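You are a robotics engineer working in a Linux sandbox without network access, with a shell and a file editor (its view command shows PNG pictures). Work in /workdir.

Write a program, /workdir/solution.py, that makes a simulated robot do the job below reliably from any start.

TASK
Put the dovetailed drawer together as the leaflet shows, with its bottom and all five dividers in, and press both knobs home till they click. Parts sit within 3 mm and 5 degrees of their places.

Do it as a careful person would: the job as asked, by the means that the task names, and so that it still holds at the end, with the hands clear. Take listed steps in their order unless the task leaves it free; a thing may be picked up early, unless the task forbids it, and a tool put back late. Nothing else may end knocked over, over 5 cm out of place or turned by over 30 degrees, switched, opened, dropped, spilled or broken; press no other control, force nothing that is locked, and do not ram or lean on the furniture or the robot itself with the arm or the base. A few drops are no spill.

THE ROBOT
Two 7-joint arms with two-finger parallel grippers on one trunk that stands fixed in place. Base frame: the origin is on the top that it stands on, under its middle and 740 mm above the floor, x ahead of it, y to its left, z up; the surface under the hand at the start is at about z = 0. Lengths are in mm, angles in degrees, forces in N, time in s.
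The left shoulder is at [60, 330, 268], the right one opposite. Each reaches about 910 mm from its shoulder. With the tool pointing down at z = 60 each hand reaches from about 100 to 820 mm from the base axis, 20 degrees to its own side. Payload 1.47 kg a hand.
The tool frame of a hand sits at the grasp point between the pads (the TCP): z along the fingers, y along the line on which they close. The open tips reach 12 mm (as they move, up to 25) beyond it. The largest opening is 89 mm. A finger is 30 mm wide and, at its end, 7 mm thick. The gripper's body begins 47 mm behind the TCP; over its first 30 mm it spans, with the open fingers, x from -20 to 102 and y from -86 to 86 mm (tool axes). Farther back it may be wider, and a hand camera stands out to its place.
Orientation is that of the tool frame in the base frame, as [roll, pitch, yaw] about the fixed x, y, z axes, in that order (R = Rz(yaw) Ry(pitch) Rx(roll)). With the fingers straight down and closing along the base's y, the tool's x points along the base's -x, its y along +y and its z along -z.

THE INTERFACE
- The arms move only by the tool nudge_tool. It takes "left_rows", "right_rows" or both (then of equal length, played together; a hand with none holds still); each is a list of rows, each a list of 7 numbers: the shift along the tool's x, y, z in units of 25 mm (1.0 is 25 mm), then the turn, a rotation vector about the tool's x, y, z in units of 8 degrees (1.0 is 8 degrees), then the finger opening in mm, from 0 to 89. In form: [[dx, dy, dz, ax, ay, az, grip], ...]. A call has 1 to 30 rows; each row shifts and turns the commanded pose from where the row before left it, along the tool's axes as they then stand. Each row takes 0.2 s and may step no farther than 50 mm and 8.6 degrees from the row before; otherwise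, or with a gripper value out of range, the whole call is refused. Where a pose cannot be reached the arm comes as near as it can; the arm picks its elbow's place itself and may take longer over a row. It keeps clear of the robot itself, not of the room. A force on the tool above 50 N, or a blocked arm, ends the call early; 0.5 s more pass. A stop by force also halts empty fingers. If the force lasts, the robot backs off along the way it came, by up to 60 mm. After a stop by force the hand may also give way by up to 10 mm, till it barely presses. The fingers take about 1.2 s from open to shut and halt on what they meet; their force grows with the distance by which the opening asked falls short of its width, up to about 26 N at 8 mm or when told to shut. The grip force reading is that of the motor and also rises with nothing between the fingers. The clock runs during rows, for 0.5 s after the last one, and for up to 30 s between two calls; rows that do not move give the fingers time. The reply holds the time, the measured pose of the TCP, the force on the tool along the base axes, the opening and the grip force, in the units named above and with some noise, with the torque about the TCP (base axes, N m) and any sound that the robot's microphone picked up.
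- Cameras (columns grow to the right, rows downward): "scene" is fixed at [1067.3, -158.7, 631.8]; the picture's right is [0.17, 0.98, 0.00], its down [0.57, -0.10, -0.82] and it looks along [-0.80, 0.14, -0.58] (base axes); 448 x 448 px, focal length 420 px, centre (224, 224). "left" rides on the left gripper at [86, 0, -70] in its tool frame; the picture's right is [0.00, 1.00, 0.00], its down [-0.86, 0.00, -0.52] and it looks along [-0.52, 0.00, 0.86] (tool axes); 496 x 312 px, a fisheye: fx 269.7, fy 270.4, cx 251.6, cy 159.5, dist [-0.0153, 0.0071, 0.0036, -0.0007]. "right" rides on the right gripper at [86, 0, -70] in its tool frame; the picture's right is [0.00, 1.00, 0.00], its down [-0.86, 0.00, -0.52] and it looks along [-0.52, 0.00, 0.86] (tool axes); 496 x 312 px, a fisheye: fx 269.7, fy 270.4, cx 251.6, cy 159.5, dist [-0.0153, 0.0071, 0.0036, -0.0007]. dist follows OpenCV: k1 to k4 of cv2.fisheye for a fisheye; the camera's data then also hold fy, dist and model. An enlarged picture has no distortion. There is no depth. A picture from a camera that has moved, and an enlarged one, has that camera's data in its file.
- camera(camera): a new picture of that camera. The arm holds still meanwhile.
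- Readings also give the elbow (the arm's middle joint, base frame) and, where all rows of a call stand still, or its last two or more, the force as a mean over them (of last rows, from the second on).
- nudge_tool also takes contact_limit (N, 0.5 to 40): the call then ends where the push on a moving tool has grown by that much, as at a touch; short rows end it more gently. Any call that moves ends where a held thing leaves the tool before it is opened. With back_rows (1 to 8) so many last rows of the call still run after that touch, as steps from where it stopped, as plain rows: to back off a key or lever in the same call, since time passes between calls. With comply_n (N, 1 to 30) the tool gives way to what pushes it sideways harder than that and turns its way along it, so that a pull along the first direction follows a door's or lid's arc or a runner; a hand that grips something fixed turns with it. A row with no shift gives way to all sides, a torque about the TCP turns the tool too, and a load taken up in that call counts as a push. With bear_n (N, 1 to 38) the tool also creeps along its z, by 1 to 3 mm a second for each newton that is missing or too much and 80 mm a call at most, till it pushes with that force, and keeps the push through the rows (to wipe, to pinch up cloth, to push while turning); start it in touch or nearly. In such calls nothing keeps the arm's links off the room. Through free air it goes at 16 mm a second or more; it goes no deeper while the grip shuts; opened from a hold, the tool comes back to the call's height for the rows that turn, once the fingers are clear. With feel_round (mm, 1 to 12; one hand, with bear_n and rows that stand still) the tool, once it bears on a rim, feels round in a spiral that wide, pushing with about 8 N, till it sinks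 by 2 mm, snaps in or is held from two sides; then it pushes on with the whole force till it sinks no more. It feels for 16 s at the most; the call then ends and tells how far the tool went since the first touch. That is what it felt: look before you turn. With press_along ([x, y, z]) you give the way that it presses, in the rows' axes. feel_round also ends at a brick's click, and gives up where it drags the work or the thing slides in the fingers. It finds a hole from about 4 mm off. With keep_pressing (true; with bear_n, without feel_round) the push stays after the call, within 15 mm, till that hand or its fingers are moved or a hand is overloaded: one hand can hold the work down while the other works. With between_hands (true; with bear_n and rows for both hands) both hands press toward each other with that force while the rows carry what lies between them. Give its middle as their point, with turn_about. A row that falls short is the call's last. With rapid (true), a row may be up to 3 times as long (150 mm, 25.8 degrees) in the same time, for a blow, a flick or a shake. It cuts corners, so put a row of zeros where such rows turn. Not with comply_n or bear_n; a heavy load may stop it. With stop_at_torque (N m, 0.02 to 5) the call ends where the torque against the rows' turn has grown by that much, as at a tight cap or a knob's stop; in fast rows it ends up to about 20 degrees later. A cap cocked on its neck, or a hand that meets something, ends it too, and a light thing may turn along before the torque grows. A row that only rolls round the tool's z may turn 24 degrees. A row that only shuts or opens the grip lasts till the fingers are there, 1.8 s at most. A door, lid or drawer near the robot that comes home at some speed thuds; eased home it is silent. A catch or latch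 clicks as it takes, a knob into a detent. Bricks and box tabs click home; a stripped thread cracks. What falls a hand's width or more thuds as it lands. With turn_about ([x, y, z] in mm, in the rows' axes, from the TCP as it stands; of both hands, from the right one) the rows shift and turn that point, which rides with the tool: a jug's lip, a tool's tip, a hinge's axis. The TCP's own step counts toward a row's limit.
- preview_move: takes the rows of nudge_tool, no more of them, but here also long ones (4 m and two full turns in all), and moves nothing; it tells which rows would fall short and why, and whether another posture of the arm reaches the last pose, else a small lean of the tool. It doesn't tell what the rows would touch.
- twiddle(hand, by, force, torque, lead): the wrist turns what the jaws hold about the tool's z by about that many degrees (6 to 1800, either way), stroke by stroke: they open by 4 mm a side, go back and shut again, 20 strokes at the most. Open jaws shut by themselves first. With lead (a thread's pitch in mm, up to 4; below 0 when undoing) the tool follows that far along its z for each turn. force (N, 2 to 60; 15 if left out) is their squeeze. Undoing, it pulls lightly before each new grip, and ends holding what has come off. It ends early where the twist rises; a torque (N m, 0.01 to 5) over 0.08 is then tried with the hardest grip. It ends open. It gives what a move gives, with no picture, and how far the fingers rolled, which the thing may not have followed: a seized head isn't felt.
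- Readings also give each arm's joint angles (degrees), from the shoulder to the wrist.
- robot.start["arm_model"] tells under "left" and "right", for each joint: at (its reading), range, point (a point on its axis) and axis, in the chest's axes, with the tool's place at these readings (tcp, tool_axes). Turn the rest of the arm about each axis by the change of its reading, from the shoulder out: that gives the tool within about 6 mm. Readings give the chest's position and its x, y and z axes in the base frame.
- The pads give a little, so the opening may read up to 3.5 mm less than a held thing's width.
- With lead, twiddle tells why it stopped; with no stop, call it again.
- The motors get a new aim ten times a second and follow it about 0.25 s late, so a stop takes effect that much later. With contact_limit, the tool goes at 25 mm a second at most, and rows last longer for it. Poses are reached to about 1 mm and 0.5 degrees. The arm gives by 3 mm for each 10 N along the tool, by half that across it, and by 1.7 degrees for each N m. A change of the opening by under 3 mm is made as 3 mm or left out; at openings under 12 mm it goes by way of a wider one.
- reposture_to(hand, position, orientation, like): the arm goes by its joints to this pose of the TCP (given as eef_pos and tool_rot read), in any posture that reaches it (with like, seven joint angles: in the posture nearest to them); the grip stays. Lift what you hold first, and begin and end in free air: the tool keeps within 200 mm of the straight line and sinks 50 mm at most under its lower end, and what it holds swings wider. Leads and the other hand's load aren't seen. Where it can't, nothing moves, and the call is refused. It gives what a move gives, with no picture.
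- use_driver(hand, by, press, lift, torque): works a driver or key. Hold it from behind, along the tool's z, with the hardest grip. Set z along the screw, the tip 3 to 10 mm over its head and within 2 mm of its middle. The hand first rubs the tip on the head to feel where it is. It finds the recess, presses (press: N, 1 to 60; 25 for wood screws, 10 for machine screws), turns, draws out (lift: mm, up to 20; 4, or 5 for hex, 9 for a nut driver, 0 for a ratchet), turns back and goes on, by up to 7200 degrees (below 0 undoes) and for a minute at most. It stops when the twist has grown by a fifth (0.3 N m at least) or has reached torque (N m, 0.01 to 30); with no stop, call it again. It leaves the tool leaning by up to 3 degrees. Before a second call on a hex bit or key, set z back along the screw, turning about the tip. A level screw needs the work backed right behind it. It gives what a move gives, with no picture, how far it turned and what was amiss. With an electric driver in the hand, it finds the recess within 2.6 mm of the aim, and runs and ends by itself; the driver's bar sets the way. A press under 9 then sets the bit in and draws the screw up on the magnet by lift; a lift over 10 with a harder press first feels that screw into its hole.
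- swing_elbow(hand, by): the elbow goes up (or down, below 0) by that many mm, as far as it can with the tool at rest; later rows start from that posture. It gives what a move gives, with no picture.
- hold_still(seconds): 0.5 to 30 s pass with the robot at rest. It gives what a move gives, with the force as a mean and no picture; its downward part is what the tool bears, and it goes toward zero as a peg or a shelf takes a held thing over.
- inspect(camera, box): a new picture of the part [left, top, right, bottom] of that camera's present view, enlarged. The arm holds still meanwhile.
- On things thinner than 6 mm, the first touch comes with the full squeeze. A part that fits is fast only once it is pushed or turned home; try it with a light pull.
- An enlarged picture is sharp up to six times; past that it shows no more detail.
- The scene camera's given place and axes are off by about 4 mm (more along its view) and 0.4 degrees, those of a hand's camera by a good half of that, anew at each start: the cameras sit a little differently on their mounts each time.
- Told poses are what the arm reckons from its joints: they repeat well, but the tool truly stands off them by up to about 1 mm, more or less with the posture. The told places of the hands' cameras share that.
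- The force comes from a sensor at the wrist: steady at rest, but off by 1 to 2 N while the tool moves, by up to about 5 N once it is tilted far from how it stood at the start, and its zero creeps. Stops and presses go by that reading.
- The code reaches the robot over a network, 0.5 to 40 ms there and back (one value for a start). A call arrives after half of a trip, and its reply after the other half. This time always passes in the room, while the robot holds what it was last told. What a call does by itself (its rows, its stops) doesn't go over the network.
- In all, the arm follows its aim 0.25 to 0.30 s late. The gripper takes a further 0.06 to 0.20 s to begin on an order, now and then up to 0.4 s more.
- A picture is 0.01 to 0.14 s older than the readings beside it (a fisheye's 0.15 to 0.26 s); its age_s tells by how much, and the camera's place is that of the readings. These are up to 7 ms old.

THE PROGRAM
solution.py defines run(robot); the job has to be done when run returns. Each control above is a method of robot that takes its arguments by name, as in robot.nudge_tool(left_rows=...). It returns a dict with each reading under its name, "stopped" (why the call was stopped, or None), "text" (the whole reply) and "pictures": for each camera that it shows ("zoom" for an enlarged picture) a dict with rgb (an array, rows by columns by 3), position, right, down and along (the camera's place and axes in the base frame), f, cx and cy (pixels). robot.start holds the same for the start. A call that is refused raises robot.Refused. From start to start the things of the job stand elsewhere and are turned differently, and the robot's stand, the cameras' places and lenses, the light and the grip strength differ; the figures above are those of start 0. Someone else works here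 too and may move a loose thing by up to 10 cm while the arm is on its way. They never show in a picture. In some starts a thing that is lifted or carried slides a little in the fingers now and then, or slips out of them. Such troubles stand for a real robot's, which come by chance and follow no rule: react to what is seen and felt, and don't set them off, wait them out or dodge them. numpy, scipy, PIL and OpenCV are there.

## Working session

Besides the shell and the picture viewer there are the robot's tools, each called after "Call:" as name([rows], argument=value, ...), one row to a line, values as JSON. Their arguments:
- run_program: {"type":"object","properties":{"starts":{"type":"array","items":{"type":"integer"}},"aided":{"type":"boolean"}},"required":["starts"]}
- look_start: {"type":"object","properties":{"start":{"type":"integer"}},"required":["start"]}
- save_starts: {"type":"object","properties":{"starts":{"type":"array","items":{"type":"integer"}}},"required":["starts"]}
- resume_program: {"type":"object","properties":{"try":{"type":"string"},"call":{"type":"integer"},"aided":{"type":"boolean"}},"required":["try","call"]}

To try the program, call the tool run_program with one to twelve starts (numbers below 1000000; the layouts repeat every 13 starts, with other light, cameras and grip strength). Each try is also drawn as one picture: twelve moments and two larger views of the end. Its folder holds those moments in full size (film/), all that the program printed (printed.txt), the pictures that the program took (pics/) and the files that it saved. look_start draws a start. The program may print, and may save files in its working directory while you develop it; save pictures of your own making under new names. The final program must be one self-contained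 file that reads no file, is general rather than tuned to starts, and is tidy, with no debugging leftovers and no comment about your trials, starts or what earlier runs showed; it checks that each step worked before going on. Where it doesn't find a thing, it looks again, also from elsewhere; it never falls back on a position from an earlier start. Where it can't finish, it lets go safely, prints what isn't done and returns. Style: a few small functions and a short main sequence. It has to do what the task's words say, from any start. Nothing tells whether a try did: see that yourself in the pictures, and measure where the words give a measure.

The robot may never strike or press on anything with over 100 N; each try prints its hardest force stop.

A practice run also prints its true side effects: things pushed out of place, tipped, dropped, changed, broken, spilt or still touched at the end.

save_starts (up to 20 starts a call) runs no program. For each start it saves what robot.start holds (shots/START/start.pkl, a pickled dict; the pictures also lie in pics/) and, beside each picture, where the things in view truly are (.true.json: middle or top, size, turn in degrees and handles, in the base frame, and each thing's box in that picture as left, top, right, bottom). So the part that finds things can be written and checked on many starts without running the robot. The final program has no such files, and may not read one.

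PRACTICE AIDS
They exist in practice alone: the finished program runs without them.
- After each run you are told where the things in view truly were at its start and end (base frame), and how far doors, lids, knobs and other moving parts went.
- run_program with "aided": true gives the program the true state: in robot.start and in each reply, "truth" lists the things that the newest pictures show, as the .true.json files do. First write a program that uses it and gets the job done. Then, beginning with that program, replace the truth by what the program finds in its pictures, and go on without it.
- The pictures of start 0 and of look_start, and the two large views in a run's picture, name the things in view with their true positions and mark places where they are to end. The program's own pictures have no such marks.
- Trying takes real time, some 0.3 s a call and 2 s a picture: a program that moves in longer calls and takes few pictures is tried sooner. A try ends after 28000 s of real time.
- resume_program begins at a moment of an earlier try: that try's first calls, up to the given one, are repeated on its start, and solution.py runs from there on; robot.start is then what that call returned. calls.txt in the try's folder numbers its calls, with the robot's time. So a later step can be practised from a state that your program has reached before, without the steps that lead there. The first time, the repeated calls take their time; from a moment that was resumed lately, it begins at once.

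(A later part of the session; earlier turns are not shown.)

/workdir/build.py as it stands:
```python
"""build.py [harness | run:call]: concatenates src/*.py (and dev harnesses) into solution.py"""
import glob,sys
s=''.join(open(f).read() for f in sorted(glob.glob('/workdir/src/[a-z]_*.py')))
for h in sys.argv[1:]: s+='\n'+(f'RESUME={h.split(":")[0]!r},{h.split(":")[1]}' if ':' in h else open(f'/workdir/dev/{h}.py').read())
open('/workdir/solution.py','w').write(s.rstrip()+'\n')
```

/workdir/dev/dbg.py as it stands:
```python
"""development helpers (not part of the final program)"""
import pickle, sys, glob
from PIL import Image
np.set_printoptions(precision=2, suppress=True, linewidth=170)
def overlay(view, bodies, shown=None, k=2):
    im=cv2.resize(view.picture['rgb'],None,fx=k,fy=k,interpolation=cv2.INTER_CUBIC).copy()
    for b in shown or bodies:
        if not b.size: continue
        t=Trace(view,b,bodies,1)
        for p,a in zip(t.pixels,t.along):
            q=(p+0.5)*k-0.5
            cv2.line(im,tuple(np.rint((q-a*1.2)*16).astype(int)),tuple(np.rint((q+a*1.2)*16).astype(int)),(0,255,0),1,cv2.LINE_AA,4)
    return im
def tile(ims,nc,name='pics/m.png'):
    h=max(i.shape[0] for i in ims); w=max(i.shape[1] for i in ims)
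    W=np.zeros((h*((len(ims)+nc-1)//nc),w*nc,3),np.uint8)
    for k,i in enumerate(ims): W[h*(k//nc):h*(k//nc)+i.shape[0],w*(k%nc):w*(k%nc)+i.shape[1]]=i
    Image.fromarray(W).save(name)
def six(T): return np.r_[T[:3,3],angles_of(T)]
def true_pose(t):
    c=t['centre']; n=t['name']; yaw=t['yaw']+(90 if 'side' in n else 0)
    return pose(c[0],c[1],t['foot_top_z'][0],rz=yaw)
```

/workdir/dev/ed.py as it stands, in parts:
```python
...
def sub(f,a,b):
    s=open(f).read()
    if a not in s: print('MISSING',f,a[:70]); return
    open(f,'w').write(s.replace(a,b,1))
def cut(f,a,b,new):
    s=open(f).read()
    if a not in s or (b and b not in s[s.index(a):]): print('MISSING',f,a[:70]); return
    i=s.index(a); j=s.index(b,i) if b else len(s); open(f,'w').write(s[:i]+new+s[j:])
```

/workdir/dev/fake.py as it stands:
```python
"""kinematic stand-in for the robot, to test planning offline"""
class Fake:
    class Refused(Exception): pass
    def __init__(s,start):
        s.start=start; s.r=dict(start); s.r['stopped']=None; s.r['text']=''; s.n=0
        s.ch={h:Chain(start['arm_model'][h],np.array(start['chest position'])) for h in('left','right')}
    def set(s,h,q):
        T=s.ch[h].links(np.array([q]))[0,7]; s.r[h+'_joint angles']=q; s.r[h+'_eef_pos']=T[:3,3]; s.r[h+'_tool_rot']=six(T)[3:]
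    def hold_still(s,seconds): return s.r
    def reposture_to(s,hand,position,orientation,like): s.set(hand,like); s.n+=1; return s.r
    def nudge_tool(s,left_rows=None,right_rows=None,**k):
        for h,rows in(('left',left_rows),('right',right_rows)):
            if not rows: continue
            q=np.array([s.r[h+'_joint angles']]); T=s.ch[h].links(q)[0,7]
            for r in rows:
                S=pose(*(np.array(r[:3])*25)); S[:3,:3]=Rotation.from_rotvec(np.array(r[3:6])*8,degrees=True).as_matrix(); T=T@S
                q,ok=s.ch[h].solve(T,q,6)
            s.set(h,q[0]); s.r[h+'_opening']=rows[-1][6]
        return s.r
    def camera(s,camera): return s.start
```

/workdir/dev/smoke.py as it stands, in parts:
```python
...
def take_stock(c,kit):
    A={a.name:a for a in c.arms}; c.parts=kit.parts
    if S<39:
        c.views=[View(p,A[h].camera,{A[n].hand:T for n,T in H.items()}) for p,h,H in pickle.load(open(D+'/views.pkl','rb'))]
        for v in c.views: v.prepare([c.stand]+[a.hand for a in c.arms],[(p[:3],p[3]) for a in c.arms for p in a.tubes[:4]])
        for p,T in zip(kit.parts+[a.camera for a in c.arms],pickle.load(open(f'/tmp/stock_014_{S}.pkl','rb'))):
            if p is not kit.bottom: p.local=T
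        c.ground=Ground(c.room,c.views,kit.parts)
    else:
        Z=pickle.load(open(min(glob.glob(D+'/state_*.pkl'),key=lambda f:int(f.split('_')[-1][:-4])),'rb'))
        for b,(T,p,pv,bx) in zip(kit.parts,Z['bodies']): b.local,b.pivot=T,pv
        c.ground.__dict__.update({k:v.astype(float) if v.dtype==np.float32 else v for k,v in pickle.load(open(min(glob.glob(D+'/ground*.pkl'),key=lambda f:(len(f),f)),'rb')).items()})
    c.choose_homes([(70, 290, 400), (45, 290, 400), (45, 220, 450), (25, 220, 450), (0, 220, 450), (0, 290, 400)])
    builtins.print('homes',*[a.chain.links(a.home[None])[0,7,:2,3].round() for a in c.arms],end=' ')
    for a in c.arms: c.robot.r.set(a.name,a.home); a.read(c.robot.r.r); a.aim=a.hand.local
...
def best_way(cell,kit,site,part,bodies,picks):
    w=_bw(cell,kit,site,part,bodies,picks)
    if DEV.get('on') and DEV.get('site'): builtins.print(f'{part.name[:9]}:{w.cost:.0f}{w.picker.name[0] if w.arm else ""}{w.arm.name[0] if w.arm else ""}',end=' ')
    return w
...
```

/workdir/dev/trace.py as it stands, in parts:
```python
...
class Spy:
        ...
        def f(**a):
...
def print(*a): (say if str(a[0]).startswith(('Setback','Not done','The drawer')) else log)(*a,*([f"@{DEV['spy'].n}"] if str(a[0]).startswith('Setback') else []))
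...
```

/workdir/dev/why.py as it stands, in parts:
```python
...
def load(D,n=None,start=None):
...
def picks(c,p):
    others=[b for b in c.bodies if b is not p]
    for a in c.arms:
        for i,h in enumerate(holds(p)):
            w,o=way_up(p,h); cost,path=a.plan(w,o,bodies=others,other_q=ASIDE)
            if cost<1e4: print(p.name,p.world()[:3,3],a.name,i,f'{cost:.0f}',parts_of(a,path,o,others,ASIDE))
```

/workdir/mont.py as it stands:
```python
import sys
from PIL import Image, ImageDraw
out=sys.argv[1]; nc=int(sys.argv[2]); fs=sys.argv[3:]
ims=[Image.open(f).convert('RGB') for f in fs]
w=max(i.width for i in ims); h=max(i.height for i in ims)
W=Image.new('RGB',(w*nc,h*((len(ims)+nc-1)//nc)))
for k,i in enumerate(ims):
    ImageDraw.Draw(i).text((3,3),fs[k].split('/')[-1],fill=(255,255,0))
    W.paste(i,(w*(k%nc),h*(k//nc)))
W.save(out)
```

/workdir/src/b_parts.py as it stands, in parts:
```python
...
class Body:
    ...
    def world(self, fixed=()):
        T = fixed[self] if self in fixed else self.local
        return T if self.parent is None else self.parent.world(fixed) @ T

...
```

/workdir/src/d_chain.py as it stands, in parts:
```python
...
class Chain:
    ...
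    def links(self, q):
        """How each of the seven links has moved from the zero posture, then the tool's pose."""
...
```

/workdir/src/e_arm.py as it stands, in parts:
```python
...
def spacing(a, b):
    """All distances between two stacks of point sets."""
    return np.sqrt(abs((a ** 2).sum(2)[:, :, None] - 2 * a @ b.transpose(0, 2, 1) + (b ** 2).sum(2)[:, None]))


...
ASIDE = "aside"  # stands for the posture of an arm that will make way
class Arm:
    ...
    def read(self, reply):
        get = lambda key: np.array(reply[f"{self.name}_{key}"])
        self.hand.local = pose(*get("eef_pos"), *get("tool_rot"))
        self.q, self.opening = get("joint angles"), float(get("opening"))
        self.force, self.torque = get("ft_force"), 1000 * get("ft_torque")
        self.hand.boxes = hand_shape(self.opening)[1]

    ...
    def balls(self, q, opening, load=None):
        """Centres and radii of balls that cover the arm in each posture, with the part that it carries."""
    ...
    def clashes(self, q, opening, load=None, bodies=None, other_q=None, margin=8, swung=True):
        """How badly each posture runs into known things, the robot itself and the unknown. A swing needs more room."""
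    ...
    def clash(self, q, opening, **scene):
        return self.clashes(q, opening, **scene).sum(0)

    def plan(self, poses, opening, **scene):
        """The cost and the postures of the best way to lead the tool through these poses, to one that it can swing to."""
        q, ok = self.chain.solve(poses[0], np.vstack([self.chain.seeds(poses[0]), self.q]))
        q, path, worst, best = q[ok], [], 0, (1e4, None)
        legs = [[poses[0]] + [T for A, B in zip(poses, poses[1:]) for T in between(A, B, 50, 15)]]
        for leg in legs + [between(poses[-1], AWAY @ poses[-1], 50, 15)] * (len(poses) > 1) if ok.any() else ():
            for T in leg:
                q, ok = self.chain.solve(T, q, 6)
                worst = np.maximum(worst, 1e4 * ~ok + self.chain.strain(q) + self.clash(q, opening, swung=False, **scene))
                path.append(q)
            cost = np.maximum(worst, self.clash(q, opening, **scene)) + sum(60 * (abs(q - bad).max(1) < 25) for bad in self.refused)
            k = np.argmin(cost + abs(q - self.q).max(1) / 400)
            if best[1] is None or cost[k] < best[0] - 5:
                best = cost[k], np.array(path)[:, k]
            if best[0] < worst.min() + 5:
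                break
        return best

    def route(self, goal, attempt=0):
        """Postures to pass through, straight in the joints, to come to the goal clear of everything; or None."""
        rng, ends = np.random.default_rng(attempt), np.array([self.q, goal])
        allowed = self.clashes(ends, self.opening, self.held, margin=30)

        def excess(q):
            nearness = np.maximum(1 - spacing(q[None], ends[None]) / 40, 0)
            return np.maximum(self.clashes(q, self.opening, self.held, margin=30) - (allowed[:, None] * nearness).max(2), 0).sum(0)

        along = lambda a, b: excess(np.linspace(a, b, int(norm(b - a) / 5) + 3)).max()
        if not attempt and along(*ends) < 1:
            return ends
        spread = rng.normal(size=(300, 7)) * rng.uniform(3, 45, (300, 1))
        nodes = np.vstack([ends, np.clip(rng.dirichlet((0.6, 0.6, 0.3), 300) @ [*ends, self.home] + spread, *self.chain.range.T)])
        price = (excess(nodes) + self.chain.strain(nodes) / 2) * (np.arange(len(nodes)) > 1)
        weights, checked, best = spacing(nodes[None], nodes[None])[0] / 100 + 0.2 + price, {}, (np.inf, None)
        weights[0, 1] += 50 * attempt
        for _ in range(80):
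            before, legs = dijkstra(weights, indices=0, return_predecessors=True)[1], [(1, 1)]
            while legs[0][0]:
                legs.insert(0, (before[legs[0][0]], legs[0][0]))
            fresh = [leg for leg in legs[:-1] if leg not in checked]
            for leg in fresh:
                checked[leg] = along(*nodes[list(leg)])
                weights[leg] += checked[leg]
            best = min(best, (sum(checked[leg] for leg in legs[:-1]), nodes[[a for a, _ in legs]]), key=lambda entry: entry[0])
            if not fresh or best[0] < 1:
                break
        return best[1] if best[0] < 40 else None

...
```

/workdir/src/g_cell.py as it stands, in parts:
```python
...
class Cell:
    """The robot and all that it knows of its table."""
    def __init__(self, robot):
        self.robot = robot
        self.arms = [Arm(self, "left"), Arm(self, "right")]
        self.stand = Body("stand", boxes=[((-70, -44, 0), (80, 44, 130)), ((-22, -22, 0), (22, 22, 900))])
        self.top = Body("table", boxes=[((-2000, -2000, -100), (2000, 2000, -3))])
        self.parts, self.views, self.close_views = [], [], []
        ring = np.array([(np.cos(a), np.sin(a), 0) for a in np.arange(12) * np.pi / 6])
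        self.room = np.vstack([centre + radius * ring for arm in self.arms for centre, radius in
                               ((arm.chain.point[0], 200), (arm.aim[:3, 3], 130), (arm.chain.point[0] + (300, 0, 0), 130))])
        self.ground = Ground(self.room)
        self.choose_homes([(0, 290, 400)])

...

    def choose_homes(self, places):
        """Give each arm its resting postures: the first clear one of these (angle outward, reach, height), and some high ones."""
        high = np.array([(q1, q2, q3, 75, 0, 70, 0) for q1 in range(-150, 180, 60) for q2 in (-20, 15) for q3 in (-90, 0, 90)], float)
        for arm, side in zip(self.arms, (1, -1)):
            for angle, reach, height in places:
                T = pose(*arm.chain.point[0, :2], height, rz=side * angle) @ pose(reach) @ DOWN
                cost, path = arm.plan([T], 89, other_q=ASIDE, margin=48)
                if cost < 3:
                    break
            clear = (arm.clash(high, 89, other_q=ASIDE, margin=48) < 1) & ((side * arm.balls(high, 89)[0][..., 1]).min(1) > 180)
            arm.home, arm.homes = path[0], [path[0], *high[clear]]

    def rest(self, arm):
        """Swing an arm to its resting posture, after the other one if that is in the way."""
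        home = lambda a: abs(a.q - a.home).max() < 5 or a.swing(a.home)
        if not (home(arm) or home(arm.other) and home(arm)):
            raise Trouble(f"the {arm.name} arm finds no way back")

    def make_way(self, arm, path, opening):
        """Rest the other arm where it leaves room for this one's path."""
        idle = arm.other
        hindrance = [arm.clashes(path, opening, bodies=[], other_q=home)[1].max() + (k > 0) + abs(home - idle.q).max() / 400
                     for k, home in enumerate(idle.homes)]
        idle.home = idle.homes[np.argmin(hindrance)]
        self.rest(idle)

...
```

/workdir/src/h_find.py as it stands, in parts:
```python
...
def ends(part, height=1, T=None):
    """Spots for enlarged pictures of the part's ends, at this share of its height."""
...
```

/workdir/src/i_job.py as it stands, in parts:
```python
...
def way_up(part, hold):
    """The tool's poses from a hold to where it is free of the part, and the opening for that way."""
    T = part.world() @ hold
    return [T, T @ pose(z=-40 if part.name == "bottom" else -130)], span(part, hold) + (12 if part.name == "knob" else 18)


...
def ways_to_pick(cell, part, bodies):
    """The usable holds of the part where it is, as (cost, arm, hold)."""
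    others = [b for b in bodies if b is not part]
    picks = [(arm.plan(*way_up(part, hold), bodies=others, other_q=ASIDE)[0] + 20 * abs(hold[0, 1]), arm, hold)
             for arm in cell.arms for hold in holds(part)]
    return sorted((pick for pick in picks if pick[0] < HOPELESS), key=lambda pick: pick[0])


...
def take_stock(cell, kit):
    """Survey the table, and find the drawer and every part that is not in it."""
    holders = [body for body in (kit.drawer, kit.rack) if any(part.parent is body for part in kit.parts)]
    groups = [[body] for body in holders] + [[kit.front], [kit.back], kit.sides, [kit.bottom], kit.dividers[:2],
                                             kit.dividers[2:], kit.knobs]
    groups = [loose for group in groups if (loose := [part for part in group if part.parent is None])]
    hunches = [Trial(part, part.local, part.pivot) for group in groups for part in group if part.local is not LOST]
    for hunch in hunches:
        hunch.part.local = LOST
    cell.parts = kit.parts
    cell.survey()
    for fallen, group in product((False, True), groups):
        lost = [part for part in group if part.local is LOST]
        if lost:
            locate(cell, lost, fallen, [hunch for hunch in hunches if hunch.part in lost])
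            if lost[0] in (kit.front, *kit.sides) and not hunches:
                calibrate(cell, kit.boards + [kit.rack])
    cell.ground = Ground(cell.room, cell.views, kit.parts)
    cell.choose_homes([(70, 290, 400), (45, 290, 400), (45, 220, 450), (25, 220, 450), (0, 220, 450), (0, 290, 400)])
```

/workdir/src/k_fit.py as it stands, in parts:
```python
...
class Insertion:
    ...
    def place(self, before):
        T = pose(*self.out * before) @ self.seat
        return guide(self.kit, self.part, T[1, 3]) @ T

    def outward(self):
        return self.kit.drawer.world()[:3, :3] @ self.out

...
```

```bash
cd /workdir; cat dev/load.py; cat > /tmp/d1.py <<'E'
exec(open('/workdir/dev/why.py').read())
import time
S=int(sys.argv[1])
c,k=load(f'/tmp/smoke{S}',start=f'/workdir/runs/029_start{S}')
part={55:k.sides[0],52:k.bottom}[S]
picks(c,part)
bodies=[b for b in c.bodies if b is not part]
w=best_way(c,k,k.drawer.world(),part,bodies,ways_to_pick(c,part,bodies))
a=w.picker; way,op=way_up(part,w.hold)
a.opening=op
cost,path=a.plan(way,op,other_q=ASIDE); print(cost,path[-1],a.q)
idle=a.other
print([ (round(a.clashes(path, op, bodies=[], other_q=h)[1].max())) for h in idle.homes])
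if S==52: idle.q=idle.home
cost,path=a.plan(way,op); print(cost,path[-1])
print(a.clashes(np.array([a.q,path[-1]]),op,margin=30))
print(a.clashes(np.linspace(a.q,path[-1],12),op,margin=30))
t=time.time();print(a.route(path[-1]),time.time()-t)
E
python3 /tmp/d1.py 55; python3 /tmp/d1.py 52
```

```text
import glob
for _f in sorted(glob.glob('/workdir/src/[a-z]_*.py'))+['/workdir/dev/dbg.py']:
    exec(compile(open(_f).read(),_f,'exec'))
left side [ 331. -222.    0.] left 0 0 things/self/ground [0. 0. 0.] swung [0.] strain 0 q [  64.   38.    0.   90.   -0.   51. -120.]
left side [ 331. -222.    0.] right 0 0 things/self/ground [0. 0. 0.] swung [0.] strain 0 q [  27.  -16.   -6.  164.   -3.   31. -153.]
2.566764280876776e-09 [  64.   30.    0.   82.    0.   68. -120.] [  64.  -11.   -4.  136.   -1.   55. -105.]
[2662]
1310.4143860325732 [  53.   49.    5.   45.   -4.   87. -127.]
[[  0.   0.]
 [  0. 267.]
 [  0.  34.]]
[[  0.   0.   0.   0.   0.   0.   0.   0.   0.   0.   0.   0.]
 [  0.  51. 239. 355. 619. 891. 872. 820. 673. 466. 420. 267.]
 [  0.   0.   0.   0.   0.   0.   0.   0.   0.   0.   8.  34.]]
[[  64.  -11.   -4.  136.   -1.   55. -105.]
 [  49.   13.    1.  109.   -4.   76. -101.]
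 [  53.   49.    5.   45.   -4.   87. -127.]] 0.7022602558135986
bottom [116. 174. 155.] left 0 134 things/self/ground [  0.   0. 132.] swung [0.] strain 2 q [  40.  -81.   34.  173.   33.   87. -113.]
bottom [116. 174. 155.] left 1 50 things/self/ground [ 0.  0. 48.] swung [0.] strain 2 q [ 14. -91.  41. 171.  41.  97.  42.]
bottom [116. 174. 155.] right 0 0 things/self/ground [0. 0. 0.] swung [0.] strain 0 q [  43.   13.   45.  117.  -12.   54. -109.]
bottom [116. 174. 155.] right 1 0 things/self/ground [0. 0. 0.] swung [0.] strain 0 q [ 75.  13.   8. 112.  -2.  54.  60.]
0.007584386411296341 [ 74.  11.   8. 109.  -2.  60.  60.] [ 20.  28.  -1.  70.   2. 104.   4.]
[1255]
417.3356111194105 [67. 15.  3. 97. -1. 68. 47.]
[[  0.   0.]
 [  0. 175.]
 [  0.   0.]]
[[  0.   0.   0.   0.   0.   0.   0.   0.   0.   0.   0.   0.]
 [  0.   0.   0.   0.   0.   0.   0.   0.   0.   0.  89. 175.]
 [  0.   0.   0.   0.   0.   0.   0.   0.   0.   0.   0.   0.]]
[[ 20.  28.  -1.  70.   2. 104.   4.]
 [ 67.  15.   3.  97.  -1.  68.  47.]] 0.004264354705810547
```

```bash
cd /workdir; cat >> /tmp/d1.py <<'E'
high = np.array([(q1, q2, q3, 75, 0, 70, 0) for q1 in range(-150, 180, 60) for q2 in (-20, 15) for q3 in (-90, 0, 90)], float)
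for arm,side in zip(c.arms,(1,-1)):
    print(arm.name,'home',arm.home,arm.chain.links(arm.home[None])[0,7,:3,3], arm.chain.range.T)
    C=arm.clashes(high,89,other_q=ASIDE,margin=48); Y=(side * arm.balls(high, 89)[0][..., 1]).min(1)
    for q,cc,y in zip(high,C.T,Y): print(q[:3],cc,round(y),arm.chain.links(q[None])[0,7,:3,3])
E
python3 /tmp/d1.py 55 | tail -75
```

```text
 [ 175.  118.  175.  181.  175.  178.  175.]]
[-150.  -20.  -90.] [1299.  558.    0.] -257 [-135. -212.  548.]
[-150.  -20.    0.] [  0.   0. 266.] 251 [-313.  546.  742.]
[-150.  -20.   90.] [0. 0. 0.] 290 [432. 770. 548.]
[-150.   15.  -90.] [0. 0. 0.] -157 [-290. -123.  556.]
[-150.   15.    0.] [  0.   0. 428.] 314 [-481.  643.  409.]
[-150.   15.   90.] [0. 0. 0.] 314 [277. 860. 556.]
[-90. -20. -90.] [0. 0. 0.] 122 [-507.  228.  548.]
[-90. -20.   0.] [0. 0. 0.] 250 [ 60. 761. 742.]
[-90. -20.  90.] [0. 0. 0.] 134 [627. 228. 548.]
[-90.  15. -90.] [  0.   0. 263.] 330 [-507.  407.  556.]
[-90.  15.   0.] [0. 0. 0.] 330 [ 60. 955. 409.]
[-90.  15.  90.] [0. 0. 0.] 330 [627. 407. 556.]
[-30. -20. -90.] [  0.   0. 106.] 248 [-312.  770.  548.]
[-30. -20.   0.] [0. 0. 0.] 248 [433. 545. 742.]
[-30. -20.  90.] [211. 200.   0.] -257 [ 255. -212.  548.]
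[-30.  15. -90.] [0. 0. 0.] 267 [-157.  860.  556.]
[-30.  15.   0.] [  0.   0. 195.] 267 [601. 642. 409.]
[-30.  15.  90.] [0. 0. 0.] -157 [ 410. -123.  556.]
[ 30. -20. -90.] [0. 0. 0.] 267 [255. 872. 548.]
[ 30. -20.   0.] [0. 0. 0.] 67 [433. 114. 742.]
[ 30. -20.  90.] [0. 0. 0.] -144 [-312. -110.  548.]
[ 30.  15. -90.] [0. 0. 0.] 253 [410. 783. 556.]
[30. 15.  0.] [0. 0. 0.] -39 [601.  17. 409.]
[30. 15. 90.] [4003.  918.    0.] -240 [-157. -200.  556.]
[ 90. -20. -90.] [0. 0. 0.] 330 [627. 432. 548.]
[ 90. -20.   0.] [1456.  499.    0.] -114 [  60. -101.  742.]
[ 90. -20.  90.] [ 0.  0. 46.] 330 [-507.  432.  548.]
[ 90.  15. -90.] [0. 0. 0.] 162 [627. 253. 556.]
[90. 15.  0.] [543. 391.   0.] -352 [  60. -295.  409.]
[90. 15. 90.] [0. 0. 0.] 159 [-507.  253.  556.]
[150. -20. -90.] [0. 0. 0.] -144 [ 432. -110.  548.]
[150. -20.   0.] [0. 0. 0.] 67 [-313.  115.  742.]
[150. -20.  90.] [0. 0. 0.] 314 [-135.  872.  548.]
[150.  15. -90.] [22.  0.  0.] -240 [ 277. -200.  556.]
[150.  15.   0.] [0. 0. 0.] -39 [-481.   18.  409.]
[150.  15.  90.] [ 0.  0. 84.] 300 [-290.  783.  556.]
right home [-141.  -68.   37.  114.   41.  121.  124.] [ 265. -535.  400.] [[-175. -116. -175.   -3. -175.  -95. -175.]
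 [ 175.  118.  175.  181.  175.  178.  175.]]
[-150.  -20.  -90.] [1303.  558.    0.] -256 [-135.  212.  548.]
[-150.  -20.    0.] [  0.   0. 394.] 251 [-313. -546.  742.]
[-150.  -20.   90.] [  0.   0. 337.] 290 [ 432. -770.  548.]
[-150.   15.  -90.] [0. 0. 0.] -157 [-290.  122.  556.]
[-150.   15.    0.] [  0.   0. 497.] 314 [-481. -642.  409.]
[-150.   15.   90.] [   0.    0. 3171.] 314 [ 277. -860.  556.]
[-90. -20. -90.] [ 0.  0. 74.] 122 [-507. -228.  548.]
[-90. -20.   0.] [   0.    0. 4398.] 250 [  60. -761.  742.]
[-90. -20.  90.] [0. 0. 0.] 134 [ 627. -228.  548.]
[-90.  15. -90.] [  0.   0. 196.] 330 [-507. -407.  556.]
[-90.  15.   0.] [   0.    0. 8772.] 330 [  60. -955.  409.]
[-90.  15.  90.] [  0.   0. 108.] 330 [ 627. -407.  556.]
[-30. -20. -90.] [   0.    0. 2563.] 248 [-312. -770.  548.]
[-30. -20.   0.] [ 0.  0. 24.] 248 [ 433. -545.  742.]
[-30. -20.  90.] [210. 199.   0.] -257 [255. 212. 548.]
[-30.  15. -90.] [    0.     0. 12801.] 267 [-157. -860.  556.]
[-30.  15.   0.] [   0.    0. 1275.] 267 [ 601. -642.  409.]
[-30.  15.  90.] [0. 0. 0.] -157 [410. 123. 556.]
[ 30. -20. -90.] [   0.    0. 4152.] 267 [ 255. -872.  548.]
[ 30. -20.   0.] [0. 0. 0.] 67 [ 433. -114.  742.]
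[ 30. -20.  90.] [0. 0. 1.] -144 [-312.  110.  548.]
[ 30.  15. -90.] [  0.   0. 146.] 253 [ 410. -782.  556.]
[30. 15.  0.] [0. 0. 0.] -39 [601. -18. 409.]
[30. 15. 90.] [4004.  918.    0.] -240 [-157.  200.  556.]
[ 90. -20. -90.] [  0.   0. 405.] 330 [ 627. -432.  548.]
[ 90. -20.   0.] [1463.  501.    0.] -114 [ 60. 101. 742.]
[ 90. -20.  90.] [  0.   0. 167.] 330 [-507. -432.  548.]
[ 90.  15. -90.] [0. 0. 0.] 162 [ 627. -253.  556.]
[90. 15.  0.] [543. 390.   0.] -352 [ 60. 295. 409.]
[90. 15. 90.] [  0.   0. 347.] 159 [-507. -253.  556.]
[150. -20. -90.] [0. 0. 0.] -144 [432. 110. 548.]
[150. -20.   0.] [0. 0. 0.] 67 [-313. -115.  742.]
[150. -20.  90.] [    0.     0. 13678.] 314 [-135. -872.  548.]
[150.  15. -90.] [22.  0.  0.] -240 [277. 200. 556.]
[150.  15.   0.] [0. 0. 0.] -39 [-481.  -18.  409.]
[150.  15.  90.] [   0.    0. 3504.] 300 [-290. -783.  556.]
```

```bash
cd /workdir; ls runs/029_start55/film; python3 dev/mont.py pics/m.png 5 $(for s in 45 46 47 48 49 50 51 52 53 54 55 56; do ls runs/029_start$s/film/* | head -1; done) $(ls runs/027_start44/film/* | head -1); python3 -c "
from PIL import Image; print(Image.open('/workdir/pics/m.png').size)"; sed -n 1,200p dev/mont.py
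```

```text
00_0s.png
01_50s.png
02_85s.png
03_163s.png
04_328s.png
05_511s.png
06_703s.png
07_970s.png
08_1193s.png
09_1493s.png
10_1744s.png
11_2037s.png
(1792, 1120)
python3.13: can't open file '/workdir/dev/mont.py': [Errno 2] No such file or directory
sed: can't read dev/mont.py: No such file or directory
```

View /workdir/pics/m.png

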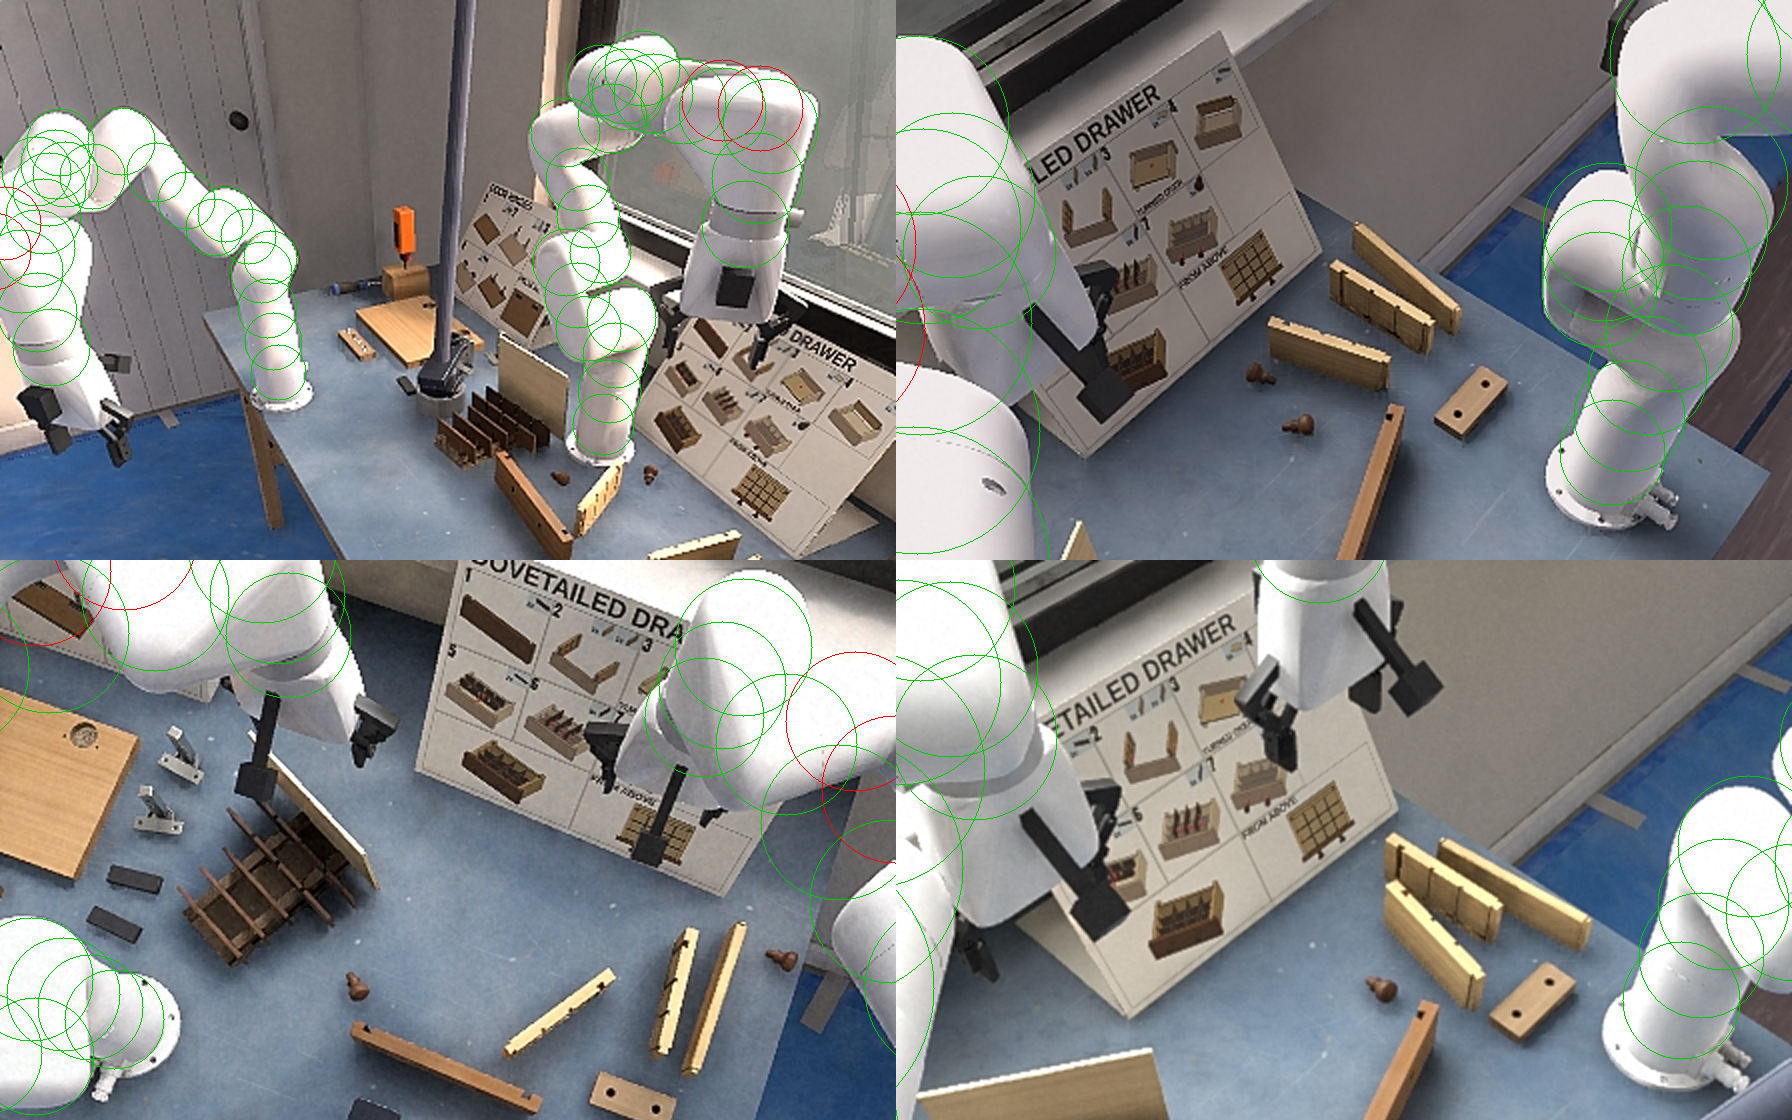

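```bash
cd /workdir; cat dev/ed.py; cat > /tmp/d2.py <<'E'
exec(open('/workdir/dev/why.py').read())
homes = np.array([(-angle, *shape) for shape in ((-33, 0, 100, 0, 110, 0),(-45, 0, 100, 0, 110, 0), (-12, 0, 35, 0, 50, 0)) for angle in (70, 45, 20, 0)], float)
for S in range(45,57):
    D=f'/workdir/runs/029_start{S}'
    n=min(int(f.split('_')[-1][:-4]) for f in glob.glob(D+'/state_*.pkl'))
    c,k=load(D,n)
    for a in c.arms:
        if S==45: print(a.home,a.chain.links(homes)[:,7,:3,3].T)
        print(S,a.name[0],a.clash(homes,89,other_q=ASIDE,margin=48),a.home)
c=Cell(Fake(pickle.load(open(D+'/start.pkl','rb'))))
for a in c.arms: print(a.clash(homes,89,other_q=ASIDE,margin=48),a.home)
E
python3 /tmp/d2.py
```

```text
"""editing helpers that warn instead of stopping"""
def sub(f,a,b):
    s=open(f).read()
    if a not in s: print('MISSING',f,a[:70]); return
    open(f,'w').write(s.replace(a,b,1))
def cut(f,a,b,new):
    s=open(f).read()
    if a not in s or (b and b not in s[s.index(a):]): print('MISSING',f,a[:70]); return
    i=s.index(a); j=s.index(b,i) if b else len(s); open(f,'w').write(s[:i]+new+s[j:])
[-123.  -43.   30.  118.   20.  101.  154.] [[ 148.  243.  303.  318.  130.  204.  251.  264.  151.  249.  311.  327.]
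 [ 573.  513.  418.  330.  521.  474.  399.  330.  581.  519.  421.  330.]
 [ 505.  505.  505.  505.  554.  554.  554.  554. 1056. 1056. 1056. 1056.]]
45 l [0. 0. 0. 0. 0. 0. 0. 0. 0. 0. 0. 0.] [-123.  -43.   30.  118.   20.  101.  154.]
[-118.  -53.   37.  116.   30.  108.  141.] [[ 149.  243.  303.  318.  130.  204.  251.  264.  151.  249.  311.  327.]
 [-573. -513. -418. -330. -521. -474. -400. -330. -581. -519. -421. -330.]
 [ 505.  505.  505.  505.  554.  554.  554.  554. 1056. 1056. 1056. 1056.]]
45 r [1418.   13.    0.    0.  205.    7.    0.    0.  720.   19.    0.    0.] [-118.  -53.   37.  116.   30.  108.  141.]
46 l [0. 0. 0. 0. 0. 0. 0. 0. 0. 0. 0. 0.] [-123.  -43.   30.  118.   20.  101.  154.]
46 r [1553.   21.    0.    0.  254.   25.    0.    0.  774.   35.    0.    0.] [-118.  -53.   37.  116.   30.  108.  141.]
47 l [0. 0. 0. 0. 0. 0. 0. 0. 0. 0. 0. 0.] [-122.  -43.   30.  118.   20.  101.  154.]
47 r [48. 20.  0.  0.  0.  0.  0. 21.  4. 11.  0.  0.] [-88. -48.  19. 114.  15. 111. 155.]
48 l [0. 0. 0. 0. 0. 0. 0. 0. 0. 0. 0. 0.] [-123.  -43.   30.  118.   20.  101.  154.]
48 r [1566.   18.    0.    0.  367.   46.    0.    0.  898.   39.    0.    0.] [-121.  -55.   37.  116.   31.  109.  139.]
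49 l [0. 0. 0. 0. 0. 0. 0. 0. 0. 0. 0. 0.] [ -17.  -43.  -30.  118.  -20.  101. -154.]
49 r [0. 0. 0. 0. 0. 0. 0. 0. 0. 0. 0. 0.] [-123.  -43.   30.  118.   20.  101.  154.]
50 l [0. 0. 0. 0. 0. 0. 0. 0. 0. 0. 0. 0.] [ -17.  -43.  -30.  118.  -20.  101. -154.]
50 r [1542.   17.    0.    0.  372.   46.    0.    0.  874.   39.    0.    0.] [-121.  -55.   37.  116.   32.  109.  139.]
51 l [0. 0. 0. 0. 0. 0. 0. 0. 0. 0. 0. 0.] [-123.  -43.   30.  118.   20.  101.  154.]
51 r [0. 0. 0. 0. 0. 0. 0. 0. 0. 0. 0. 0.] [ -17.  -43.  -30.  118.  -20.  101. -154.]
52 l [3445. 1692.   96.    0.  598.  237.    2.    1. 1797.  819.   41.    0.] [-42. -47.  18. 114.  14. 111. 156.]
52 r [0. 0. 0. 0. 0. 0. 0. 0. 0. 0. 0. 0.] [-123.  -43.   30.  118.   20.  101.  154.]
53 l [0. 0. 0. 0. 0. 0. 0. 0. 0. 0. 0. 0.] [-123.  -43.   30.  118.   20.  101.  154.]
53 r [ 0.  0.  0.  0.  0. 20.  8.  4.  0.  0.  0.  0.] [-123.  -43.   30.  118.   20.  101.  154.]
54 l [0. 0. 0. 0. 0. 0. 0. 0. 0. 0. 0. 0.] [-123.  -43.   30.  118.   20.  101.  154.]
54 r [1587.   21.    0.    0.  264.   25.    0.    0.  804.   35.    0.    0.] [-118.  -53.   37.  116.   30.  108.  141.]
55 l [0. 0. 0. 0. 0. 0. 0. 0. 0. 0. 0. 0.] [-123.  -43.   30.  118.   20.  101.  154.]
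55 r [1748.   28.    0.    0.  405.   60.    0.    0.  953.   57.    0.    0.] [-141.  -68.   37.  114.   41.  121.  124.]
56 l [0. 0. 0. 0. 0. 0. 0. 0. 0. 0. 0. 0.] [-123.  -43.   30.  118.   20.  101.  154.]
56 r [1743.   28.    0.    0.  405.   61.    0.    0.  955.   57.    0.    0.] [-141.  -68.   37.  114.   41.  121.  124.]
[3742. 1881.  171.    2.  769.  372.   66.   79. 2008.  913.   75.    0.] [-53. -43.  30. 118.  20. 101. 154.]
[3618. 1772.  129.    2.  722.  288.   64.   79. 1933.  867.   52.    0.] [-53. -43.  30. 118.  20. 101. 154.]
```

```bash
cd /workdir; python3 - <<'E'
exec(open('dev/ed.py').read())
cut('src/g_cell.py','    def choose_homes(self, places):','    def rest(self, arm):','''    def choose_homes(self):
        """Give each arm its resting postures: the clear ones among some folded and some upright ones, turned outward."""
        shapes = (-33, 0, 100, 0, 110, 0), (-12, 0, 35, 0, 50, 0)
        homes = np.array([(-outward, *shape) for shape in shapes for outward in (70, 45, 20, 0)], float)
        for arm in self.arms:
            cost = arm.clash(homes, 89, other_q=ASIDE, margin=48)
            arm.homes = homes[cost < cost.min() + 10]
            arm.home = arm.homes[0]

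''')
sub('src/g_cell.py','self.choose_homes([(0, 290, 400)])','self.choose_homes()')
sub('src/g_cell.py','.max() + (k > 0) + abs(home - idle.q).max() / 400','.max() + k / 4 + (abs(home - idle.q).max() > 5)')
sub('src/i_job.py','cell.choose_homes([(70, 290, 400), (45, 290, 400), (45, 220, 450), (25, 220, 450), (0, 220, 450), (0, 290, 400)])','cell.choose_homes()')
sub('src/e_arm.py','''        allowed = self.clashes(ends, self.opening, self.held, margin=30)

        def excess(q):
            nearness = np.maximum(1 - spacing(q[None], ends[None]) / 40, 0)
            return np.maximum(self.clashes(q, self.opening, self.held, margin=30) - (allowed[:, None] * nearness).max(2), 0).sum(0)
''','''        clashes = lambda q: np.vstack([self.clashes(q, self.opening, self.held, margin=30), self.lowness(q)])
        allowed = clashes(ends)

        def excess(q):
            nearness = np.maximum(1 - spacing(q[None], ends[None]) / 40, 0)
            return np.maximum(clashes(q) - (allowed[:, None] * nearness).max(2), 0).sum(0)
''')
sub('src/e_arm.py','''    def plan(self, poses''','''    def lowness(self, q):
        """The cost of coming down to where a loose thing may have been moved."""
        centres, radii = self.balls(q, self.opening, self.held)
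        return np.clip(120 - (centres[..., 2] - radii)[:, len(self.tubes):].min(1), 0, 60) / 3

    def plan(self, poses''')
for f in ('dev/smoke.py','dev/why.py','dev/trace.py'):
    s=open(f).read().replace('choose_homes([(70, 290, 400), (45, 290, 400), (45, 220, 450), (25, 220, 450), (0, 220, 450), (0, 290, 400)])','choose_homes()'); open(f,'w').write(s)
E
python3 build.py trace
run2(){ (python3 dev/smoke.py $1 > /tmp/s$1.txt 2>&1 &  python3 dev/smoke.py $2 > /tmp/s$2.txt 2>&1; wait; cat /tmp/s$1.txt /tmp/s$2.txt); }
run2 52 55; run2 46 53
```

```text
homes [318. 330.] [ 148. -573.] knob:0rr front:0ll left side:0ll right sid:0ll bottom:2rl Setback: the bottom does not go in. @544
ENDED 544 SystemError('too many setbacks')
calls 544 t 0.0
52 site [ 336.6 -281.8    0.     0.    -0.    15. ] 22s
homes [148. 573.] [ 303. -418.] front:0ll left side:0ll right sid:2ll bottom:2lr Setback: the bottom does not go in. @514
ENDED 514 SystemError('too many setbacks')
calls 514 t 0.0
55 site [ 263.4  -18.2    0.     0.    -0.  -165. ] 21s
homes [148. 573.] [ 303. -419.] front:0ll left side:1ll right sid:0ll bottom:2lr Setback: the bottom does not go in. @515
ENDED 515 SystemError('too many setbacks')
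calls 515 t 0.0
46 site [320.  24.   0.   0.  -0. 180.] 26s
homes [148. 573.] [ 148. -573.] knob:0rr front:0ll left side:0ll right sid:0rr bottom:1rl Setback: the bottom does not go in. @552
ENDED 552 SystemError('too many setbacks')
calls 552 t 0.0
53 site [ 380. -124.    0.    0.   -0.    0.] 35s
```

```bash
cd /workdir; grep -v "^.*nudge\|repos" /tmp/smoke55/log.txt | grep -n "CORNER\|LEFT" | sed -n '1,8p;30,50p' | cut -c1-200; grep LEFT /tmp/smoke55/log.txt | tail
```

```text
36:86 0s LEFT left side [-8. -8.] 0.0
65:157 0s LEFT right side [-8. -8.] 0.0
113:264 0s CORNER [ 2.2  0.  -1.   2.2  0.   0. ] [0. 0. 0. 0. 0. 0.]
114:265 0s CORNER [ 2.2  0.  -2.   2.2  0.   0. ] [0. 0. 0. 0. 0. 0.]
115:266 0s CORNER [ 2.2  0.  -3.   2.2  0.   0. ] [0. 0. 0. 0. 0. 0.]
116:267 0s CORNER [ 2.2  0.  -4.   2.2  0.   0. ] [0. 0. 0. 0. 0. 0.]
117:268 0s CORNER [ 2.2  0.  -5.   2.2  0.   0. ] [0. 0. 0. 0. 0. 0.]
118:269 0s CORNER [ 2.2  0.  -6.   2.2  0.   0. ] [0. 0. 0. 0. 0. 0.]
140:291 0s CORNER [ -3.2   0.  -16.   -3.2   0.   -3. ] [0. 0. 0. 0. 0. 0.]
141:292 0s CORNER [ -3.2   0.  -16.   -3.2   0.   -4. ] [0. 0. 0. 0. 0. 0.]
142:293 0s CORNER [ -3.2   0.  -16.   -3.2   0.   -5. ] [0. 0. 0. 0. 0. 0.]
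143:294 0s CORNER [ -3.2   0.  -16.   -3.2   0.   -6. ] [0. 0. 0. 0. 0. 0.]
144:295 0s CORNER [ -3.2   0.  -16.   -3.2   0.   -7. ] [0. 0. 0. 0. 0. 0.]
145:296 0s CORNER [ -3.2   0.  -16.   -3.2   0.   -8. ] [0. 0. 0. 0. 0. 0.]
146:297 0s CORNER [ -3.2   0.  -16.   -3.2   0.   -9. ] [0. 0. 0. 0. 0. 0.]
147:298 0s CORNER [ -3.2   0.  -16.   -3.2   0.  -10. ] [0. 0. 0. 0. 0. 0.]
148:299 0s CORNER [ -3.2   0.  -16.   -3.2   0.  -11. ] [0. 0. 0. 0. 0. 0.]
149:300 0s CORNER [ -3.2   0.  -16.   -3.2   0.  -12. ] [0. 0. 0. 0. 0. 0.]
150:301 0s CORNER [ -3.2   0.  -16.   -3.2   0.  -13. ] [0. 0. 0. 0. 0. 0.]
151:302 0s CORNER [ -3.2   0.  -16.   -3.2   0.  -14. ] [0. 0. 0. 0. 0. 0.]
152:303 0s CORNER [ -3.2   0.  -16.   -3.2   0.  -15. ] [0. 0. 0. 0. 0. 0.]
153:304 0s CORNER [ -3.2   0.  -16.   -3.2   0.  -16. ] [0. 0. 0. 0. 0. 0.]
154:305 0s CORNER [ -2.5   0.  -16.   -2.5   0.  -16. ] [0. 0. 0. 0. 0. 0.]
155:306 0s CORNER [ -1.8   0.  -16.   -1.8   0.  -16. ] [0. 0. 0. 0. 0. 0.]
156:307 0s CORNER [ -1.3   0.  -16.   -1.3   0.  -16. ] [0. 0. 0. 0. 0. 0.]
157:308 0s CORNER [ -0.9   0.  -16.   -0.9   0.  -16. ] [0. 0. 0. 0. 0. 0.]
163:319 0s LEFT bottom [-7.9 -7.9] 5.0
178:346 0s CORNER [ 1.2  0.  -1.   1.2  0.   0. ] [0. 0. 0. 0. 0. 0.]
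179:347 0s CORNER [ 1.2  0.  -2.   1.2  0.   0. ] [0. 0. 0. 0. 0. 0.]
86 0s LEFT left side [-8. -8.] 0.0
157 0s LEFT right side [-8. -8.] 0.0
319 0s LEFT bottom [-7.9 -7.9] 5.0
400 0s LEFT bottom [-7.9 -7.9] 5.0
484 0s LEFT bottom [-7.9 -7.9] 5.0
```

```bash
cd /workdir; python3 - <<'E'
exec(open('dev/ed.py').read())
sub('src/k_fit.py','return self.kit.drawer.world()[:3, :3] @ self.out','return (self.place(1) - self.place(0))[:3, 3]')
E
python3 build.py trace
run2(){ (python3 dev/smoke.py $1 > /tmp/s$1.txt 2>&1 &  python3 dev/smoke.py $2 > /tmp/s$2.txt 2>&1; wait; cat /tmp/s$1.txt /tmp/s$2.txt); }
run2 52 55; run2 46 53; run2 45 47; run2 48 49; run2 50 51; run2 54 56
```

```text
homes [318. 330.] [ 148. -573.] knob:0rr front:0ll left side:0ll right sid:0ll bottom:2rl back:0ll long divi:0rr long divi:0rr short div:27rr short div:27ll short div:27ll knob:58rr knob:1rr knob:58rr knob:57rr knob:0rr knob:57rr The drawer is together, and both knobs are home.
calls 1090 t 0.0
52 site [ 336.6 -281.8    0.     0.    -0.    15. ] 61s
homes [148. 573.] [ 303. -418.] front:0ll left side:0ll right sid:2ll bottom:2lr back:8rr long divi:0rr long divi:0rr short div:27rr short div:27rr short div:27rr knob:300 knob:1ll knob:58ll knob:61ll knob:3ll knob:59ll The drawer is together, and both knobs are home.
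calls 1079 t 0.0
55 site [ 263.4  -18.2    0.     0.    -0.  -165. ] 66s
homes [148. 573.] [ 303. -419.] front:0ll left side:1ll right sid:0ll bottom:2lr back:0ll long divi:0rr long divi:0rr short div:27rr short div:27rr short div:27rr knob:57ll knob:0ll knob:57ll knob:159ll knob:1ll knob:57ll The drawer is together, and both knobs are home.
calls 1071 t 0.0
46 site [320.  24.   0.   0.  -0. 180.] 63s
homes [148. 573.] [ 148. -573.] knob:0rr front:0ll left side:0ll right sid:0rr bottom:1rl back:1rr long divi:0rr long divi:0rr short div:27rr short div:27rr short div:27rr knob:58rr knob:0rr knob:59rr knob:300 knob:0rr knob:59rr The drawer is together, and both knobs are home.
calls 1119 t 0.0
53 site [ 380. -124.    0.    0.   -0.    0.] 72s
homes [148. 573.] [ 303. -418.] front:0ll left side:0ll right sid:2rr bottom:2lr back:0rr long divi:0rr long divi:0rr short div:27rr short div:27rr short div:27rr knob:62ll knob:1ll knob:58ll knob:300 knob:3ll knob:60ll The drawer is together, and both knobs are home.
calls 1089 t 0.0
45 site [ 263.4  -38.2    0.     0.    -0.  -165. ] 76s
homes [148. 573.] [ 303. -418.] front:0rr left side:0rr right sid:1ll bottom:3lr back:0ll long divi:0rr long divi:1rr short div:28rr short div:28rr short div:27rr knob:300 knob:0ll knob:57ll knob:93ll knob:3ll Setback: the left arm finds no clear way. @983
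ENDED 983 SystemError('too many setbacks')
calls 983 t 0.0
47 site [396.6 221.8   0.    0.   -0.  165. ] 56s
homes [148. 573.] [ 303. -418.] front:0ll left side:3ll right sid:0ll bottom:1rl back:0rr long divi:0ll long divi:0rr short div:27rr short div:27rr short div:27rr knob:58rr knob:2rr knob:61rr knob:217rr knob:0rr Setback: the left arm finds no clear way. @1006
ENDED 1006 SystemError('too many setbacks')
calls 1006 t 0.0
48 site [ 336.6 -141.8    0.     0.    -0.    15. ] 87s
homes [148. 573.] [ 148. -573.] front:0ll left side:0ll right sid:1rr bottom:10lr back:0rr long divi:0rr long divi:0rr short div:27rr short div:27rr short div:27rr knob:57ll knob:0ll knob:57ll knob:70ll knob:0ll knob:57ll The drawer is together, and both knobs are home.
calls 1067 t 0.0
49 site [380.  24.   0.   0.  -0. 180.] 98s
homes [148. 573.] [ 303. -418.] front:0ll left side:0ll right sid:0ll bottom:2rl back:2rr long divi:0rr long divi:0rr short div:27rr short div:27rr short div:27rr knob:59rr knob:1rr knob:60rr knob:64rr knob:0rr knob:60rr The drawer is together, and both knobs are home.
calls 1062 t 0.0
50 site [ 336.6 -121.8    0.     0.    -0.    15. ] 93s
homes [148. 573.] [ 148. -573.] front:119rr left side:0ll right sid:0ll bottom:2rl back:0ll long divi:0rr long divi:0rr short div:27rr short div:27rr short div:27rr knob:153rr knob:4rr knob:60rr knob:58rr knob:1rr knob:58rr The drawer is together, and both knobs are home.
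calls 1073 t 0.0
51 site [303.4 -81.8   0.    0.   -0.  -15. ] 65s
homes [148. 573.] [ 303. -418.] front:0rr left side:0ll right sid:1rr bottom:3lr back:1rr long divi:0rr long divi:0rr short div:27rr short div:27rr short div:27rr knob:111ll knob:1ll knob:58ll knob:152ll knob:3ll knob:59ll The drawer is together, and both knobs are home.
calls 1090 t 0.0
54 site [ 263.4    1.8    0.     0.    -0.  -165. ] 68s
homes [148. 573.] [ 303. -418.] knob:3ll front:37ll left side:0ll right sid:1ll bottom:2lr back:0rr long divi:0rr long divi:0ll short div:27ll short div:27ll short div:27rr knob:64ll knob:1ll knob:57ll knob:61ll knob:3ll knob:59ll The drawer is together, and both knobs are home.
calls 1111 t 0.0
56 site [260.   4.   0.   0.  -0. 180.] 76s
```

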